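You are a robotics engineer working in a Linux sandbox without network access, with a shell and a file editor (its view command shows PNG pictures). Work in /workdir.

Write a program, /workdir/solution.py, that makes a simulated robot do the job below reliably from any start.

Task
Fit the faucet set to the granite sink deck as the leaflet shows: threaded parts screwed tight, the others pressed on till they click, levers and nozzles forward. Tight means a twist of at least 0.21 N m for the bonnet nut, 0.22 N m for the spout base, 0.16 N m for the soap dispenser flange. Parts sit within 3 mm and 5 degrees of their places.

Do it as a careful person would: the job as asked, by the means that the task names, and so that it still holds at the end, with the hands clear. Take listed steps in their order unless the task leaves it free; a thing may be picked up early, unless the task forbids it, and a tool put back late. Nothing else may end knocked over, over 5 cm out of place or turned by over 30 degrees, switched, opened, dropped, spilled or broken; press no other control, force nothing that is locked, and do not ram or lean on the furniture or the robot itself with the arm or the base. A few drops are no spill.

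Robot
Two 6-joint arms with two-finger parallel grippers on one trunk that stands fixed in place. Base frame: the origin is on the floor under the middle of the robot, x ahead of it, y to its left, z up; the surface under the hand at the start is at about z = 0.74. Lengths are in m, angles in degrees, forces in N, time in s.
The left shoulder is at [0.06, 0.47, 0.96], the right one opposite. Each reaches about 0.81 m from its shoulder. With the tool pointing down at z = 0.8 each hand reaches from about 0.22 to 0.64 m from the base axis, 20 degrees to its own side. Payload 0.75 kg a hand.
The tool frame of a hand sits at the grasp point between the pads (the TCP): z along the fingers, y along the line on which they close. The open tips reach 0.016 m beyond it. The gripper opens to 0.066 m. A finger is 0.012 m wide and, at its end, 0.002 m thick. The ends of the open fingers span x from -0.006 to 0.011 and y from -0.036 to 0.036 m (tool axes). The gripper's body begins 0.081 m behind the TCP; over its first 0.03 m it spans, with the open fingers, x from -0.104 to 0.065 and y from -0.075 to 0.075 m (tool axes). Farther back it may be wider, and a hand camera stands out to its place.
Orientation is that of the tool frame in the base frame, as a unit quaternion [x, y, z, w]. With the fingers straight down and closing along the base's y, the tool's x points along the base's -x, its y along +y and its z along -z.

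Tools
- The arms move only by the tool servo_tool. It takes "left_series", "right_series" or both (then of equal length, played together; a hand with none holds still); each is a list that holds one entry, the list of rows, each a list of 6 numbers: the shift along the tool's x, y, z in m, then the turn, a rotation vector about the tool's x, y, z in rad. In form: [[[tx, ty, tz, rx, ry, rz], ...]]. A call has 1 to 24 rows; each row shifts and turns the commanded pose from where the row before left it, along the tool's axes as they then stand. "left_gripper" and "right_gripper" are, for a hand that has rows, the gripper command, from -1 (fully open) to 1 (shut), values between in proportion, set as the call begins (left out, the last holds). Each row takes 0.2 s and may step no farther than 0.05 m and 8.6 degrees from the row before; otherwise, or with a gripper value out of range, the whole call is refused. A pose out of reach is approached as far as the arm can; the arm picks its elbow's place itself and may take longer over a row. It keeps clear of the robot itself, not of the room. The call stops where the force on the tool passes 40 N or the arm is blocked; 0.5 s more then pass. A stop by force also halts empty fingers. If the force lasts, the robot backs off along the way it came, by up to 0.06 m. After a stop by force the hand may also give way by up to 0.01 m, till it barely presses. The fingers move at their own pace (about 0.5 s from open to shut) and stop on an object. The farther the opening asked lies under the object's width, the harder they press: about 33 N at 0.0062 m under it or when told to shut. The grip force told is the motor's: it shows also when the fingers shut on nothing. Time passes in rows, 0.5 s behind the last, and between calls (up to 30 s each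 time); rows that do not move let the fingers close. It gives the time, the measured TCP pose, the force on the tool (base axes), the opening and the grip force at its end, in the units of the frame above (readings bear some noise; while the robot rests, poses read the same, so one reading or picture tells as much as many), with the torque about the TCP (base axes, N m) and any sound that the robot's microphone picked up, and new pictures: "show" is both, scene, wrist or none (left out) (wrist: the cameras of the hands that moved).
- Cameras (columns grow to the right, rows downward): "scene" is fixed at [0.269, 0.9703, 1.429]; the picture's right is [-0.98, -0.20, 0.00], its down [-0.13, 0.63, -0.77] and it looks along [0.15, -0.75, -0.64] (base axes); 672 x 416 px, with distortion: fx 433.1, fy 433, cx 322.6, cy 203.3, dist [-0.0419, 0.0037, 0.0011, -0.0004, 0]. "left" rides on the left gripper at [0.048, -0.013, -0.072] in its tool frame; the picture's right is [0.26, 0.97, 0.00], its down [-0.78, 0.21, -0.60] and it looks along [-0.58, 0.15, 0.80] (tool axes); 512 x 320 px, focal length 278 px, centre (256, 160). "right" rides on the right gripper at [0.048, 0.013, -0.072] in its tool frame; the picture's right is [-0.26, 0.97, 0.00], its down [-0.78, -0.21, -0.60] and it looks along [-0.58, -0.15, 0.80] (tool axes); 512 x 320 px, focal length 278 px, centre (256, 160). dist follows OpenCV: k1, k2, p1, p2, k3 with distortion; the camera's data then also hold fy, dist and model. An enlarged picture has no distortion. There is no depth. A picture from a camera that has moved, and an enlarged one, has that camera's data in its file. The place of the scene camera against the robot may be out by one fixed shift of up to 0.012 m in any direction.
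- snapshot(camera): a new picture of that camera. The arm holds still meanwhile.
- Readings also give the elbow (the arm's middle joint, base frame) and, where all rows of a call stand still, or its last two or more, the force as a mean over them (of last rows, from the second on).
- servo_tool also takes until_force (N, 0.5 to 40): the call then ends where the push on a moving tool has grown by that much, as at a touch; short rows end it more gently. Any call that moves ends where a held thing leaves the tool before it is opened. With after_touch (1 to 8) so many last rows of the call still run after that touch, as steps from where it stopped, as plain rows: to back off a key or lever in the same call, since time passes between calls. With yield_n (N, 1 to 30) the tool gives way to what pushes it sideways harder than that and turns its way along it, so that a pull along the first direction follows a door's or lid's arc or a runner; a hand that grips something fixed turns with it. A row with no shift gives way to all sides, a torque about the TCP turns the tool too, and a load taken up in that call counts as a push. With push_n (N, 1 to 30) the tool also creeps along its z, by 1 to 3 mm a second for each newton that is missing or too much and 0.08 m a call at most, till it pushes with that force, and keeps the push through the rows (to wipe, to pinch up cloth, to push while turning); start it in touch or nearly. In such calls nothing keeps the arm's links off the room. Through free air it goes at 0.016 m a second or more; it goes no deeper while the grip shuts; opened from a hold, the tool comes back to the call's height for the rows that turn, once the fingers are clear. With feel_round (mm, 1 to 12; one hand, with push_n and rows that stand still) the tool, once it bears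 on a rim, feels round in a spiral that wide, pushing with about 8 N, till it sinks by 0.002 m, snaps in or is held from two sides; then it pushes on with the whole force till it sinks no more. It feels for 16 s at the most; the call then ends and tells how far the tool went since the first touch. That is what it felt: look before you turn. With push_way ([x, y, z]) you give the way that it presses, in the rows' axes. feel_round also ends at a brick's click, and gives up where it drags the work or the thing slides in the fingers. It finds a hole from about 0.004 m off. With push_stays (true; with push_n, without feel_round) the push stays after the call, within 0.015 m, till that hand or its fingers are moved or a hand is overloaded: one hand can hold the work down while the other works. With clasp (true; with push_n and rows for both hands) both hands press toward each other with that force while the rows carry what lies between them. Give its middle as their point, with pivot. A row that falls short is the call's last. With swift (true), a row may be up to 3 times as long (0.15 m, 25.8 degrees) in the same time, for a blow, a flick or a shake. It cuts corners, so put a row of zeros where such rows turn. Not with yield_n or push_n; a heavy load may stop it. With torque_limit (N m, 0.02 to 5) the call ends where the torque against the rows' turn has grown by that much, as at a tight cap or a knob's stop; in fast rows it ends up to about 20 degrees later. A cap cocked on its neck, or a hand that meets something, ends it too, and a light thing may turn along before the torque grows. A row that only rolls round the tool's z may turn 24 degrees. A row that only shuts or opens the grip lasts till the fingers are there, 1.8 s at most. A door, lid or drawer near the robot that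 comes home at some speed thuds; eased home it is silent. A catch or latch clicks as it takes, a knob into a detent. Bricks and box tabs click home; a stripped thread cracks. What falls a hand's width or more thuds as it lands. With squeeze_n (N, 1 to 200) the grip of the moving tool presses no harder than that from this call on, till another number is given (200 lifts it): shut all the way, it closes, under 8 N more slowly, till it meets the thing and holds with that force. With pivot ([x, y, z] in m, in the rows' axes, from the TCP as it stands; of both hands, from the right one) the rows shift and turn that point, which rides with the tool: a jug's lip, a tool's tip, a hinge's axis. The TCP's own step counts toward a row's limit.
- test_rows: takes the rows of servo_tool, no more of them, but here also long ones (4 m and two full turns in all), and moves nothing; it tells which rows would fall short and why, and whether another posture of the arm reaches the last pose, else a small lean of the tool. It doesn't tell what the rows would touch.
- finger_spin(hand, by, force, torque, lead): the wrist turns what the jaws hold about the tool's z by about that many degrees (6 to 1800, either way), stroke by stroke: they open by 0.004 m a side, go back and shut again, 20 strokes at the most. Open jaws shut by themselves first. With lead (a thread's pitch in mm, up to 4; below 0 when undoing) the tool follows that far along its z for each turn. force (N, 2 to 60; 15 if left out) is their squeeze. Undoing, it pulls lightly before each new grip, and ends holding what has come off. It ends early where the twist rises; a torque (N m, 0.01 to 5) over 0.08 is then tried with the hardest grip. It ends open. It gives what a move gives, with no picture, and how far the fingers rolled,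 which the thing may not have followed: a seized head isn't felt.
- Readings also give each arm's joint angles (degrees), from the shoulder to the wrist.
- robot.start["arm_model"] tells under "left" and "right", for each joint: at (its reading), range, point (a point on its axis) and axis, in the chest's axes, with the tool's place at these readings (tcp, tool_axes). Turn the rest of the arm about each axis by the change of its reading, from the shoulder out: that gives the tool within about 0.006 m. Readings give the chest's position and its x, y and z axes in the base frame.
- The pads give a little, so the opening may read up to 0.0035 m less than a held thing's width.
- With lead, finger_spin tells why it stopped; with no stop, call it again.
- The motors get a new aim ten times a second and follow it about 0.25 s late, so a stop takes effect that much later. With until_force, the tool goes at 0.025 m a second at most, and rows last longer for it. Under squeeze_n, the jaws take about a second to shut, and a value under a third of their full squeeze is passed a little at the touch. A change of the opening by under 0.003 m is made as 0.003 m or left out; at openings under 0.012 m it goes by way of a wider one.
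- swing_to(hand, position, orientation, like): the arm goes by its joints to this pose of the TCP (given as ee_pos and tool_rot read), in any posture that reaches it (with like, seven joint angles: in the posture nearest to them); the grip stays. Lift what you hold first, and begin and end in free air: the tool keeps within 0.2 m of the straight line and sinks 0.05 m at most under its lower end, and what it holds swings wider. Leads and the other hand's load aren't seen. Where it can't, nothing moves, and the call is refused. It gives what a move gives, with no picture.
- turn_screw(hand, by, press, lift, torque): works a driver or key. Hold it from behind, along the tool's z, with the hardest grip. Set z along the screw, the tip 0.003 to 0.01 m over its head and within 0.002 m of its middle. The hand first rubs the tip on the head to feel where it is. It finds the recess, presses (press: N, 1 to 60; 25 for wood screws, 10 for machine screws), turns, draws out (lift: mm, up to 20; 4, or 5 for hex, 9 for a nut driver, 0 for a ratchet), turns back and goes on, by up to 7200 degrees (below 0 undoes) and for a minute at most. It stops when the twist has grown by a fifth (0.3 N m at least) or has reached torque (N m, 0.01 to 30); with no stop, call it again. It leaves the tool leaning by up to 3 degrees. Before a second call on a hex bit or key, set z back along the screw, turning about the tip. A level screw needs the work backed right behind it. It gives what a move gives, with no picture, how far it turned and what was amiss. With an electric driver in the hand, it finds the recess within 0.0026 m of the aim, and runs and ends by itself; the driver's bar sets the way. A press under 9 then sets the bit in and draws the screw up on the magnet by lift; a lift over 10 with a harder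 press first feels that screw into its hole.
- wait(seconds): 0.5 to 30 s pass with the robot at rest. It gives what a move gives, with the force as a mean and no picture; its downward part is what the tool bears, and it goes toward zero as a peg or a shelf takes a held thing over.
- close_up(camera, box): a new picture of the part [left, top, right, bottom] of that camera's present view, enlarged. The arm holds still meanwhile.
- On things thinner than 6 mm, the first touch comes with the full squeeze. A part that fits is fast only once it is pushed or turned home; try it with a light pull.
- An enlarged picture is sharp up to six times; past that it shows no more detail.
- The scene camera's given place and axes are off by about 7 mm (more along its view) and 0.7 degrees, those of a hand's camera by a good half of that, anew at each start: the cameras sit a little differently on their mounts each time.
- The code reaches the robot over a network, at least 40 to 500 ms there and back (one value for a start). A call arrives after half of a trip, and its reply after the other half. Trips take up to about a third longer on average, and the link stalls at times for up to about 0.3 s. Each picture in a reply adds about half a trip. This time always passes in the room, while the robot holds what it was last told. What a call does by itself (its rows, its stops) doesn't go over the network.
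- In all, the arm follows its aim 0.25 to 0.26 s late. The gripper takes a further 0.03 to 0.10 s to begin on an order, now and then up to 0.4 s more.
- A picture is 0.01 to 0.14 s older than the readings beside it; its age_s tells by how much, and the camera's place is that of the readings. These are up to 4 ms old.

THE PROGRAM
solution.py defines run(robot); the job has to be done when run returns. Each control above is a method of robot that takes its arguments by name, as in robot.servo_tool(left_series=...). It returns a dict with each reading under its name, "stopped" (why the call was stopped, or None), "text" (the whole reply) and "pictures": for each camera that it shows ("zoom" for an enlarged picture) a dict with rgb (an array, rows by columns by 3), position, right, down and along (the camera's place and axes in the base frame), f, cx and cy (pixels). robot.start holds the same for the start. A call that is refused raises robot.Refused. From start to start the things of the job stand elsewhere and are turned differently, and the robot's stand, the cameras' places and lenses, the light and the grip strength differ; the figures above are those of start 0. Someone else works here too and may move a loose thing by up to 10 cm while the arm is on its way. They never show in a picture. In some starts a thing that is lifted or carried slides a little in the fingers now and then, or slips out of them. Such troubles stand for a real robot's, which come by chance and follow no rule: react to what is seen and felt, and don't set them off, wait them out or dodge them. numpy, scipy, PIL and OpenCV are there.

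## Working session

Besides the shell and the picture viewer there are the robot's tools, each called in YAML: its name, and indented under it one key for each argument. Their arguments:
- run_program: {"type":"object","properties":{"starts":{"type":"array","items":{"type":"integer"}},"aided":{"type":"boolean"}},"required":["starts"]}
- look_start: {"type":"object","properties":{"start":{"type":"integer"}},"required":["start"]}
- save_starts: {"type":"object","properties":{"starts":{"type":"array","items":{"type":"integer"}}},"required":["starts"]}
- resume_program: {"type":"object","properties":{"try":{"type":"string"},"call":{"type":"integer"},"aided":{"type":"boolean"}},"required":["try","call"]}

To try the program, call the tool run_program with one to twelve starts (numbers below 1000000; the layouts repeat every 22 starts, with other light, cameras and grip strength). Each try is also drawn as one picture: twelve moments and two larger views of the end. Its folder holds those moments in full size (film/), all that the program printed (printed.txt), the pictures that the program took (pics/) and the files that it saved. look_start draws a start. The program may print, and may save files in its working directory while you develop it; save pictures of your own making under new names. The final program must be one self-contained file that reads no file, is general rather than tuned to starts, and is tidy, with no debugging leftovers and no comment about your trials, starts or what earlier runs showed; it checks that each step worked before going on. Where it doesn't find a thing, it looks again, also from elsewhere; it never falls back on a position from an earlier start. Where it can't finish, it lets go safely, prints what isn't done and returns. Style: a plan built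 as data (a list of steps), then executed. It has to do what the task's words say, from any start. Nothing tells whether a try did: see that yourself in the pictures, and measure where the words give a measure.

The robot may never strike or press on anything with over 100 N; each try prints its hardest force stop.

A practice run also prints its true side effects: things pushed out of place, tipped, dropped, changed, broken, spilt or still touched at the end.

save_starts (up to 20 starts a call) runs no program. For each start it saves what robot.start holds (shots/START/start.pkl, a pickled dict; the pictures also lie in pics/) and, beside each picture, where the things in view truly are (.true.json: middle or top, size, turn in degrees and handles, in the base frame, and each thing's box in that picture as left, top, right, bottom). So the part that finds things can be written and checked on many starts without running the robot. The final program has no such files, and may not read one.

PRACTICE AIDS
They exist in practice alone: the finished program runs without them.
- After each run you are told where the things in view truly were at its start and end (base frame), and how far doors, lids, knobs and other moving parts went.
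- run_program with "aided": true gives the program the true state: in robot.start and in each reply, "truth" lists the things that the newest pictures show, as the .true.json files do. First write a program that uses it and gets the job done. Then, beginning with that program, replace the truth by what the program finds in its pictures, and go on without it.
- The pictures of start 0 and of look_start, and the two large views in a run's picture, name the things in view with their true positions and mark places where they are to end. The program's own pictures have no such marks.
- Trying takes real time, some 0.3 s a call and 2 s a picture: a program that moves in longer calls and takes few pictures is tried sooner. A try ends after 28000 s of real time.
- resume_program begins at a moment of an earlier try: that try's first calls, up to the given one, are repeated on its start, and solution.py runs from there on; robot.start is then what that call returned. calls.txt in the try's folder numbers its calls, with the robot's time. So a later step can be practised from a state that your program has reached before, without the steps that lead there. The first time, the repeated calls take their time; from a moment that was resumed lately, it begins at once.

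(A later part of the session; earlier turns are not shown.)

run_program:
  starts: [45,47,71,50,52,55,57,62]

```text
start 45: the program ran to its end; ended at 2332 s after 715 calls; force stops 0; side effects: none; picture: runs/045_start45/film.png
truly, at the start (base frame, m): granite sink deck middle [0.626, 0.106, 0.791], turned -91.0 degrees; red faucet cartridge middle [0.556, -0.235, 0.796], turned -91.0 degrees; handle escutcheon middle [0.396, 0.408, 0.758], turned 118.0 degrees; blue faucet cartridge middle [0.555, -0.291, 0.796], turned -91.0 degrees; handle escutcheon middle [0.435, -0.36, 0.758], turned -175.0 degrees; spout gasket middle [0.439, -0.26, 0.787], turned -91.0 degrees; soap pump middle [0.735, -0.301, 0.748], turned -171.0 degrees; side sprayer middle [0.478, 0.211, 0.754], turned -79.0 degrees; bonnet nut middle [0.366, 0.273, 0.748], turned -64.0 degrees; hot lever handle middle [0.489, 0.269, 0.756], turned -88.0 degrees; red index button middle [0.5, -0.233, 0.779], turned -91.0 degrees; bonnet nut middle [0.501, 0.094, 0.748], turned 143.0 degrees; cold lever handle middle [0.4, -0.049, 0.756], turned -63.0 degrees; blue index button middle [0.499, -0.289, 0.779], turned -91.0 degrees; spout base middle [0.455, -0.155, 0.76], turned 161.0 degrees; gooseneck spout middle [0.676, 0.423, 0.848], turned -90.0 degrees
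truly, at the end (base frame, m): granite sink deck middle [0.626, 0.106, 0.791], turned -91.0 degrees; red faucet cartridge middle [0.556, -0.235, 0.796], turned -91.0 degrees; handle escutcheon middle [0.396, 0.408, 0.758], turned 118.0 degrees; handle escutcheon middle [0.435, -0.36, 0.758], turned -175.0 degrees; spout gasket middle [0.632, 0.146, 0.828], turned -20.0 degrees; soap pump middle [0.735, -0.301, 0.748], turned -171.0 degrees; side sprayer middle [0.478, 0.211, 0.754], turned -79.0 degrees; hot lever handle middle [0.489, 0.269, 0.756], turned -88.0 degrees; bonnet nut middle [0.501, 0.094, 0.748], turned 143.0 degrees; cold lever handle middle [0.4, -0.049, 0.756], turned -63.0 degrees; spout base middle [0.455, -0.155, 0.76], turned 161.0 degrees; gooseneck spout middle [0.676, 0.423, 0.848], turned -90.0 degrees; sprayer holder middle [0.578, -0.374, 0.76], turned 176.0 degrees; air gap cap middle [0.488, 0.375, 0.749], turned 88.0 degrees
gasket: the gasket is not in the fingers
gasket: the gasket does not go on
gasket: there is no way to get at the gasket
gasket: there is no way to get at the gasket
gasket: there is no way to get at the gasket
gasket: there is no way to get at the gasket
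gasket: there is no way to get at the gasket
gasket: there is no way to get at the gasket
gasket: there is no way to get at the gasket
gasket: there is no way to get at the gasket
gasket: there is no way to get at the gasket
gasket: there is no way to get at the gasket
Not done: gasket, blue cartridge, red cartridge, spout base, nut, nut, escutcheon, escutcheon, cold lever, hot lever, blue button, red button, cap, cover, flange, holder, pump, pump head, sprayer, spout

start 47: the program ran to its end; ended at 2406 s after 1075 calls; force stops 3, the hardest at 41 N; side effects: none; picture: runs/045_start47/film.png
truly, at the start (base frame, m): granite sink deck middle [0.536, 0.183, 0.791], turned -83.0 degrees; red faucet cartridge middle [0.562, -0.131, 0.796], turned -88.0 degrees; handle escutcheon middle [0.334, 0.518, 0.758], turned -167.0 degrees; blue faucet cartridge middle [0.565, -0.187, 0.796], turned -88.0 degrees; handle escutcheon middle [0.315, 0.044, 0.758], turned -87.0 degrees; spout gasket middle [0.447, -0.164, 0.787], turned -88.0 degrees; soap pump middle [0.309, -0.066, 0.748], turned -19.0 degrees; side sprayer middle [0.499, 0.662, 0.754], turned -30.0 degrees; bonnet nut middle [0.397, 0.304, 0.748], turned 96.0 degrees; hot lever handle middle [0.361, 0.679, 0.756], turned 46.0 degrees; red index button middle [0.506, -0.134, 0.779], turned -88.0 degrees; bonnet nut middle [0.415, 0.39, 0.748], turned -52.0 degrees; cold lever handle middle [0.383, 0.14, 0.756], turned 31.0 degrees; blue index button middle [0.509, -0.19, 0.779], turned -88.0 degrees; spout base middle [0.303, 0.206, 0.76], turned -89.0 degrees; gooseneck spout middle [0.546, 0.519, 0.848], turned -88.0 degrees
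truly, at the end (base frame, m): granite sink deck middle [0.535, 0.184, 0.791], turned -83.0 degrees; handle escutcheon middle [0.52, 0.303, 0.826], turned -143.0 degrees; handle escutcheon middle [0.539, 0.145, 0.826], turned -14.0 degrees; soap pump middle [0.56, -0.014, 0.819], turned -144.0 degrees; side sprayer middle [0.543, 0.064, 0.86], turned -83.0 degrees; hot lever handle middle [0.496, 0.3, 0.861], turned -83.0 degrees; red index button middle [0.52, 0.303, 0.879], turned 164.0 degrees; cold lever handle middle [0.516, 0.141, 0.861], turned -83.0 degrees; blue index button middle [0.54, 0.144, 0.879], turned -86.0 degrees; spout base middle [0.53, 0.224, 0.831], turned -11.0 degrees; gooseneck spout middle [0.476, 0.217, 0.923], turned -83.0 degrees; soap dispenser flange middle [0.559, -0.015, 0.82], turned 137.0 degrees; soap pump head middle [0.538, -0.017, 0.858], turned -83.0 degrees; sprayer holder middle [0.55, 0.065, 0.814], turned 73.0 degrees; air gap cover middle [0.511, 0.382, 0.837], turned 160.0 degrees
gasket fitted at the spout stud
blue cartridge fitted at the cold valve
red cartridge fitted at the hot valve
spout base fitted at the spout stud
nut fitted at the cold valve
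nut fitted at the hot valve
escutcheon fitted at the cold valve
escutcheon fitted at the hot valve
cold lever fitted at the cold valve
hot lever fitted at the hot valve
blue button fitted at the cold valve
red button fitted at the hot valve
cap fitted at the air gap body
cover fitted at the air gap body
flange fitted at the soap stud
holder fitted at the sprayer hole
pump fitted at the soap stud
pump head fitted at the soap stud
sprayer fitted at the sprayer hole
spout fitted at the spout stud
All parts are fitted.

start 71: the program ran to its end; ended at 3274 s after 1290 calls; force stops 0; side effects: none; picture: runs/045_start71/film.png
truly, at the start (base frame, m): granite sink deck middle [0.505, 0.015, 0.791], turned -90.0 degrees; red faucet cartridge middle [0.465, -0.344, 0.796], turned -89.0 degrees; handle escutcheon middle [0.403, 0.269, 0.758], turned -95.0 degrees; blue faucet cartridge middle [0.466, -0.4, 0.796], turned -89.0 degrees; handle escutcheon middle [0.317, -0.155, 0.758], turned -50.0 degrees; spout gasket middle [0.349, -0.375, 0.787], turned -89.0 degrees; soap pump middle [0.301, -0.265, 0.748], turned -162.0 degrees; side sprayer middle [0.453, 0.48, 0.754], turned -23.0 degrees; bonnet nut middle [0.3, 0.399, 0.748], turned 58.0 degrees; hot lever handle middle [0.38, 0.18, 0.756], turned -171.0 degrees; red index button middle [0.409, -0.346, 0.779], turned -89.0 degrees; cold lever handle middle [0.402, -0.096, 0.756], turned 180.0 degrees; blue index button middle [0.41, -0.402, 0.779], turned -89.0 degrees; spout base middle [0.301, 0.222, 0.76], turned 43.0 degrees; gooseneck spout middle [0.494, 0.36, 0.848], turned -90.0 degrees; soap dispenser flange middle [0.376, -0.277, 0.752], turned -95.0 degrees
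truly, at the end (base frame, m): granite sink deck middle [0.468, 0.014, 0.791], turned -87.0 degrees; handle escutcheon middle [0.46, 0.133, 0.826], turned -41.0 degrees; handle escutcheon middle [0.471, -0.026, 0.826], turned -119.0 degrees; soap pump middle [0.479, -0.186, 0.819], turned -162.0 degrees; side sprayer middle [0.468, -0.106, 0.86], turned -88.0 degrees; hot lever handle middle [0.437, 0.132, 0.861], turned -86.0 degrees; cold lever handle middle [0.446, -0.027, 0.861], turned -87.0 degrees; blue index button middle [0.47, -0.026, 0.879], turned 26.0 degrees; spout base middle [0.466, 0.054, 0.831], turned 151.0 degrees; gooseneck spout middle [0.412, 0.049, 0.923], turned -85.0 degrees; soap dispenser flange middle [0.479, -0.186, 0.82], turned 55.0 degrees; soap pump head middle [0.458, -0.188, 0.858], turned -85.0 degrees; sprayer holder middle [0.475, -0.106, 0.814], turned -76.0 degrees; air gap cover middle [0.457, 0.214, 0.837], turned 179.0 degrees; drilled parts block middle [0.425, -0.374, 0.763], turned -89.0 degrees
gasket fitted at the spout stud
blue cartridge fitted at the cold valve
red cartridge fitted at the hot valve
spout base fitted at the spout stud
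nut fitted at the cold valve
nut fitted at the hot valve
escutcheon fitted at the cold valve
escutcheon fitted at the hot valve
cold lever fitted at the cold valve
hot lever fitted at the hot valve
blue button fitted at the cold valve
red button fitted at the hot valve
cap fitted at the air gap body
cover: the cover is not in the fingers
cover: the cover can't be found
cover: the cover is not where it was
cover fitted at the air gap body
flange fitted at the soap stud
holder fitted at the sprayer hole
pump fitted at the soap stud
pump head fitted at the soap stud
sprayer fitted at the sprayer hole
spout fitted at the spout stud
All parts are fitted.

start 50: the program ran to its end; ended at 3332 s after 1403 calls; force stops 0; side effects: none; picture: runs/045_start50/film.png
truly, at the start (base frame, m): granite sink deck middle [0.505, 0.015, 0.791], turned -90.0 degrees; red faucet cartridge middle [0.487, -0.302, 0.796], turned -90.0 degrees; handle escutcheon middle [0.298, 0.246, 0.758], turned 157.0 degrees; blue faucet cartridge middle [0.487, -0.358, 0.796], turned -90.0 degrees; handle escutcheon middle [0.281, -0.289, 0.758], turned 104.0 degrees; spout gasket middle [0.37, -0.33, 0.787], turned -90.0 degrees; soap pump middle [0.63, -0.137, 0.748], turned -91.0 degrees; side sprayer middle [0.475, 0.466, 0.754], turned -33.0 degrees; bonnet nut middle [0.291, 0.33, 0.748], turned 81.0 degrees; hot lever handle middle [0.38, 0.164, 0.756], turned -73.0 degrees; red index button middle [0.431, -0.302, 0.779], turned -90.0 degrees; bonnet nut middle [0.608, -0.016, 0.748], turned 61.0 degrees; cold lever handle middle [0.382, -0.173, 0.756], turned -55.0 degrees; blue index button middle [0.431, -0.358, 0.779], turned -90.0 degrees; spout base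 middle [0.283, 0.119, 0.76], turned -103.0 degrees; gooseneck spout middle [0.518, 0.336, 0.848], turned -93.0 degrees
truly, at the end (base frame, m): granite sink deck middle [0.439, 0.024, 0.791], turned -104.0 degrees; handle escutcheon middle [0.429, -0.015, 0.826], turned 33.0 degrees; handle escutcheon middle [0.468, 0.141, 0.826], turned -43.0 degrees; soap pump middle [0.39, -0.171, 0.819], turned -142.0 degrees; side sprayer middle [0.403, -0.091, 0.86], turned -105.0 degrees; hot lever handle middle [0.444, 0.146, 0.861], turned -104.0 degrees; red index button middle [0.468, 0.14, 0.879], turned -29.0 degrees; cold lever handle middle [0.405, -0.009, 0.861], turned -104.0 degrees; blue index button middle [0.429, -0.015, 0.879], turned 9.0 degrees; spout base middle [0.449, 0.062, 0.831], turned -7.0 degrees; gooseneck spout middle [0.396, 0.075, 0.922], turned -103.0 degrees; soap dispenser flange middle [0.39, -0.17, 0.82], turned 97.0 degrees; soap pump head middle [0.369, -0.166, 0.858], turned -102.0 degrees; sprayer holder middle [0.409, -0.093, 0.814], turned 15.0 degrees; air gap cover middle [0.488, 0.218, 0.837], turned -66.0 degrees
gasket: the gasket is not in the fingers
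gasket: the gasket is not in the fingers
gasket fitted at the spout stud
blue cartridge fitted at the cold valve
red cartridge fitted at the hot valve
spout base fitted at the spout stud
nut: the nut is not in the fingers
nut fitted at the cold valve
nut fitted at the hot valve
escutcheon fitted at the cold valve
escutcheon fitted at the hot valve
cold lever fitted at the cold valve
hot lever fitted at the hot valve
blue button fitted at the cold valve
red button fitted at the hot valve
cap fitted at the air gap body
cover fitted at the air gap body
flange fitted at the soap stud
holder fitted at the sprayer hole
pump fitted at the soap stud
pump head fitted at the soap stud
sprayer fitted at the sprayer hole
spout: the spout does not sit right
Not done: spout

start 52: the program ran to its end; ended at 2613 s after 1134 calls; force stops 1, the hardest at 40 N; side effects: none; picture: runs/045_start52/film.png
truly, at the start (base frame, m): granite sink deck middle [0.558, 0.05, 0.791], turned -90.0 degrees; red faucet cartridge middle [0.537, -0.252, 0.796], turned -90.0 degrees; handle escutcheon middle [0.324, 0.356, 0.758], turned -160.0 degrees; blue faucet cartridge middle [0.537, -0.308, 0.796], turned -90.0 degrees; handle escutcheon middle [0.362, -0.08, 0.758], turned -85.0 degrees; spout gasket middle [0.42, -0.28, 0.787], turned -90.0 degrees; soap pump middle [0.722, -0.374, 0.748], turned 76.0 degrees; side sprayer middle [0.671, 0.38, 0.754], turned -120.0 degrees; bonnet nut middle [0.346, 0.176, 0.748], turned 79.0 degrees; hot lever handle middle [0.486, 0.515, 0.756], turned 166.0 degrees; red index button middle [0.481, -0.252, 0.779], turned -90.0 degrees; bonnet nut middle [0.456, -0.041, 0.748], turned -62.0 degrees; cold lever handle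 middle [0.38, 0.056, 0.756], turned 1.0 degrees; blue index button middle [0.481, -0.308, 0.779], turned -90.0 degrees; spout base middle [0.444, 0.081, 0.76], turned -6.0 degrees; gooseneck spout middle [0.546, 0.378, 0.848], turned -81.0 degrees
truly, at the end (base frame, m): granite sink deck middle [0.515, 0.05, 0.791], turned -74.0 degrees; handle escutcheon middle [0.483, 0.166, 0.826], turned 124.0 degrees; handle escutcheon middle [0.527, 0.012, 0.826], turned -102.0 degrees; side sprayer middle [0.542, -0.067, 0.859], turned -75.0 degrees; hot lever handle middle [0.459, 0.159, 0.861], turned -74.0 degrees; red index button middle [0.483, 0.166, 0.879], turned 38.0 degrees; cold lever handle middle [0.503, 0.018, 0.863], turned -106.0 degrees; blue index button middle [0.527, 0.012, 0.88], turned -178.0 degrees; spout base middle [0.505, 0.089, 0.831], turned -13.0 degrees; gooseneck spout middle [0.452, 0.074, 0.923], turned -74.0 degrees; soap dispenser flange middle [0.57, -0.142, 0.82], turned 79.0 degrees; soap pump head middle [0.55, -0.148, 0.858], turned -73.0 degrees; sprayer holder middle [0.548, -0.066, 0.814], turned 113.0 degrees; air gap cover middle [0.461, 0.243, 0.837], turned -171.0 degrees
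gasket fitted at the spout stud
blue cartridge fitted at the cold valve
red cartridge fitted at the hot valve
spout base fitted at the spout stud
nut fitted at the cold valve
nut fitted at the hot valve
escutcheon fitted at the cold valve
escutcheon fitted at the hot valve
cold lever fitted at the cold valve
hot lever fitted at the hot valve
blue button fitted at the cold valve
red button fitted at the hot valve
cap fitted at the air gap body
cover fitted at the air gap body
flange fitted at the soap stud
holder fitted at the sprayer hole
pump fitted at the soap stud
pump head fitted at the soap stud
sprayer: the fingers met something on their way to the sprayer
sprayer: the arm was stopped on its way
sprayer fitted at the sprayer hole
spout fitted at the spout stud
All parts are fitted.

start 55: the program ran to its end; ended at 2417 s after 1112 calls; force stops 2, the hardest at 41 N; side effects: none; picture: runs/045_start55/film.png
truly, at the start (base frame, m): granite sink deck middle [0.497, 0.211, 0.791], turned -92.0 degrees; red faucet cartridge middle [0.511, -0.129, 0.796], turned -71.0 degrees; handle escutcheon middle [0.312, 0.5, 0.758], turned -121.0 degrees; blue faucet cartridge middle [0.529, -0.181, 0.796], turned -71.0 degrees; handle escutcheon middle [0.283, 0.041, 0.758], turned -101.0 degrees; spout gasket middle [0.41, -0.194, 0.787], turned -71.0 degrees; soap pump middle [0.289, -0.177, 0.748], turned -18.0 degrees; side sprayer middle [0.355, 0.686, 0.754], turned -144.0 degrees; bonnet nut middle [0.599, 0.373, 0.748], turned -170.0 degrees; hot lever handle middle [0.386, 0.47, 0.756], turned -13.0 degrees; red index button middle [0.458, -0.147, 0.779], turned -71.0 degrees; bonnet nut middle [0.276, 0.122, 0.748], turned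 174.0 degrees; cold lever handle middle [0.381, 0.098, 0.756], turned 171.0 degrees; blue index button middle [0.477, -0.2, 0.779], turned -71.0 degrees; spout base middle [0.309, 0.294, 0.76], turned 179.0 degrees; gooseneck spout middle [0.623, 0.569, 0.848], turned -125.0 degrees
truly, at the end (base frame, m): granite sink deck middle [0.496, 0.211, 0.791], turned -92.0 degrees; handle escutcheon middle [0.5, 0.332, 0.826], turned 161.0 degrees; handle escutcheon middle [0.494, 0.172, 0.826], turned 30.0 degrees; soap pump middle [0.489, 0.011, 0.819], turned -111.0 degrees; side sprayer middle [0.486, 0.091, 0.86], turned -92.0 degrees; hot lever handle middle [0.476, 0.333, 0.861], turned -93.0 degrees; red index button middle [0.501, 0.331, 0.879], turned 37.0 degrees; cold lever handle middle [0.47, 0.172, 0.861], turned -92.0 degrees; blue index button middle [0.495, 0.171, 0.879], turned -117.0 degrees; spout base middle [0.498, 0.251, 0.831], turned -120.0 degrees; gooseneck spout middle [0.444, 0.255, 0.923], turned -93.0 degrees; soap dispenser flange middle [0.489, 0.012, 0.82], turned -111.0 degrees; soap pump head middle [0.467, 0.013, 0.858], turned -93.0 degrees; sprayer holder middle [0.492, 0.092, 0.814], turned -98.0 degrees; air gap cover middle [0.504, 0.411, 0.837], turned 94.0 degrees
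gasket fitted at the spout stud
blue cartridge fitted at the cold valve
red cartridge fitted at the hot valve
spout base fitted at the spout stud
nut fitted at the cold valve
nut fitted at the hot valve
escutcheon fitted at the cold valve
escutcheon fitted at the hot valve
cold lever fitted at the cold valve
hot lever fitted at the hot valve
blue button fitted at the cold valve
red button fitted at the hot valve
cap fitted at the air gap body
cover fitted at the air gap body
flange fitted at the soap stud
holder: the holder is not where it was
holder fitted at the sprayer hole
pump fitted at the soap stud
pump head fitted at the soap stud
sprayer fitted at the sprayer hole
spout fitted at the spout stud
All parts are fitted.

start 57: the program ran to its end; ended at 3072 s after 1047 calls; force stops 1, the hardest at 40 N; side effects: none; picture: runs/045_start57/film.png
truly, at the start (base frame, m): granite sink deck middle [0.61, 0.09, 0.791], turned -88.0 degrees; red faucet cartridge middle [0.605, -0.231, 0.796], turned -99.0 degrees; handle escutcheon middle [0.46, 0.068, 0.758], turned 2.0 degrees; blue faucet cartridge middle [0.596, -0.286, 0.796], turned -99.0 degrees; handle escutcheon middle [0.397, -0.084, 0.758], turned 81.0 degrees; spout gasket middle [0.485, -0.24, 0.787], turned -99.0 degrees; soap pump middle [0.693, -0.315, 0.749], turned -22.0 degrees; side sprayer middle [0.527, 0.588, 0.754], turned 29.0 degrees; bonnet nut middle [0.467, 0.003, 0.748], turned -53.0 degrees; hot lever handle middle [0.375, 0.483, 0.756], turned -170.0 degrees; red index button middle [0.549, -0.222, 0.779], turned -99.0 degrees; bonnet nut middle [0.404, -0.017, 0.748], turned -80.0 degrees; cold lever handle middle [0.491, 0.296, 0.756], turned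 -177.0 degrees; blue index button middle [0.54, -0.277, 0.779], turned -99.0 degrees; spout base middle [0.414, 0.233, 0.76], turned -44.0 degrees; gooseneck spout middle [0.606, 0.452, 0.848], turned -89.0 degrees
truly, at the end (base frame, m): granite sink deck middle [0.609, 0.091, 0.791], turned -88.0 degrees; red faucet cartridge middle [0.605, 0.211, 0.837], turned -111.0 degrees; handle escutcheon middle [0.609, 0.051, 0.826], turned -31.0 degrees; blue faucet cartridge middle [0.61, 0.051, 0.837], turned -39.0 degrees; handle escutcheon middle [0.604, 0.211, 0.826], turned 65.0 degrees; spout gasket middle [0.608, 0.132, 0.809], turned 72.0 degrees; soap pump middle [0.693, -0.315, 0.749], turned -22.0 degrees; side sprayer middle [0.527, 0.588, 0.754], turned 29.0 degrees; hot lever handle middle [0.375, 0.483, 0.756], turned -170.0 degrees; red index button middle [0.549, -0.222, 0.779], turned -99.0 degrees; cold lever handle middle [0.505, 0.123, 0.751], turned 84.0 degrees; blue index button middle [0.54, -0.277, 0.779], turned -99.0 degrees; spout base middle [0.608, 0.131, 0.831], turned -83.0 degrees; gooseneck spout middle [0.606, 0.452, 0.848], turned -89.0 degrees; soap dispenser flange middle [0.387, -0.167, 0.752], turned 142.0 degrees; soap pump head middle [0.479, 0.145, 0.751], turned 30.0 degrees
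gasket: the gasket is not in the fingers
gasket: the gasket is not in the fingers
gasket: the gasket is not in the fingers
gasket fitted at the spout stud
blue cartridge fitted at the cold valve
red cartridge fitted at the hot valve
spout base fitted at the spout stud
nut fitted at the cold valve
nut fitted at the hot valve
escutcheon fitted at the cold valve
escutcheon fitted at the hot valve
cold lever: the cold lever is not in the fingers
cold lever: there is no way to get at the cold lever
cold lever: there is no way to get at the cold lever
cold lever: there is no way to get at the cold lever
cold lever: there is no way to get at the cold lever
cold lever: there is no way to get at the cold lever
cold lever: there is no way to get at the cold lever
cold lever: there is no way to get at the cold lever
cold lever: there is no way to get at the cold lever
cold lever: there is no way to get at the cold lever
cold lever: there is no way to get at the cold lever
cold lever: there is no way to get at the cold lever
Not done: cold lever, hot lever, blue button, red button, cap, cover, flange, holder, pump, pump head, sprayer, spout

start 62: the program ran to its end; ended at 3103 s after 1462 calls; force stops 1, the hardest at 40 N; side effects: none; picture: runs/045_start62/film.png
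truly, at the start (base frame, m): granite sink deck middle [0.555, 0.015, 0.791], turned -90.0 degrees; red faucet cartridge middle [0.548, -0.315, 0.796], turned -75.0 degrees; handle escutcheon middle [0.335, 0.152, 0.758], turned 171.0 degrees; blue faucet cartridge middle [0.562, -0.369, 0.796], turned -75.0 degrees; handle escutcheon middle [0.357, -0.106, 0.758], turned -130.0 degrees; spout gasket middle [0.442, -0.371, 0.787], turned -75.0 degrees; soap pump middle [0.313, -0.317, 0.748], turned -81.0 degrees; side sprayer middle [0.44, 0.406, 0.754], turned 130.0 degrees; bonnet nut middle [0.34, 0.361, 0.748], turned 84.0 degrees; hot lever handle middle [0.418, 0.211, 0.756], turned -4.0 degrees; red index button middle [0.494, -0.329, 0.779], turned -75.0 degrees; bonnet nut middle [0.668, -0.118, 0.748], turned 89.0 degrees; cold lever handle middle [0.408, 0.042, 0.756], turned -18.0 degrees; blue index button middle [0.508, -0.383, 0.779], turned -75.0 degrees; spout base middle [0.441, -0.043, 0.76], turned 88.0 degrees; gooseneck spout middle [0.549, 0.343, 0.848], turned -80.0 degrees
truly, at the end (base frame, m): granite sink deck middle [0.497, 0.022, 0.791], turned -93.0 degrees; handle escutcheon middle [0.504, 0.141, 0.826], turned 128.0 degrees; handle escutcheon middle [0.494, -0.018, 0.826], turned -75.0 degrees; soap pump middle [0.485, -0.178, 0.819], turned -125.0 degrees; side sprayer middle [0.44, 0.406, 0.754], turned 130.0 degrees; hot lever handle middle [0.48, 0.143, 0.861], turned -94.0 degrees; red index button middle [0.504, 0.142, 0.879], turned 177.0 degrees; cold lever handle middle [0.47, -0.016, 0.861], turned -94.0 degrees; blue index button middle [0.495, -0.018, 0.879], turned -100.0 degrees; spout base middle [0.5, 0.062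, 0.831], turned 97.0 degrees; gooseneck spout middle [0.549, 0.343, 0.848], turned -80.0 degrees; soap dispenser flange middle [0.486, -0.178, 0.82], turned 25.0 degrees; soap pump head middle [0.464, -0.177, 0.858], turned -93.0 degrees; sprayer holder middle [0.49, -0.098, 0.814], turned 173.0 degrees; air gap cap middle [0.379, 0.195, 0.749], turned -41.0 degrees; air gap cover middle [0.509, 0.221, 0.837], turned 40.0 degrees
gasket: the gasket is not in the fingers
gasket: the gasket does not go on
gasket fitted at the spout stud
blue cartridge fitted at the cold valve
red cartridge fitted at the hot valve
spout base fitted at the spout stud
nut fitted at the cold valve
nut fitted at the hot valve
escutcheon fitted at the cold valve
escutcheon fitted at the hot valve
cold lever fitted at the cold valve
hot lever fitted at the hot valve
blue button fitted at the cold valve
red button fitted at the hot valve
cap fitted at the air gap body
cover: the deck is not where it was
cover fitted at the air gap body
flange fitted at the soap stud
holder fitted at the sprayer hole
pump fitted at the soap stud
pump head: the pump head does not sit right
Not done: pump head, sprayer, spout
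```

```bash
cd /workdir; grep -n "^TIME_LIMIT" solution.py; cmp solution.py tmp/solution_045.py && echo same; for d in runs/045_*; do echo "$d first $(stat -c %y $(ls $d/pics/* | head -1) | cut -c12-19) last $(stat -c %y $(ls -t $d/pics/* | head -1) | cut -c12-19) printed $(stat -c %y $d/printed.txt | cut -c12-19)"; done
```

```text
2644:TIME_LIMIT = 3840
same
runs/045_start45 first 00:00:00 last 00:00:00 printed 04:26:34
runs/045_start47 first 00:00:00 last 00:00:00 printed 04:42:51
runs/045_start50 first 00:00:00 last 00:00:00 printed 04:55:15
runs/045_start52 first 00:00:00 last 00:00:00 printed 04:45:43
runs/045_start55 first 00:00:00 last 00:00:00 printed 04:43:08
runs/045_start57 first 00:00:00 last 00:00:00 printed 04:46:12
runs/045_start62 first 00:00:00 last 00:00:00 printed 04:54:44
runs/045_start71 first 00:00:00 last 00:00:00 printed 04:53:26
```

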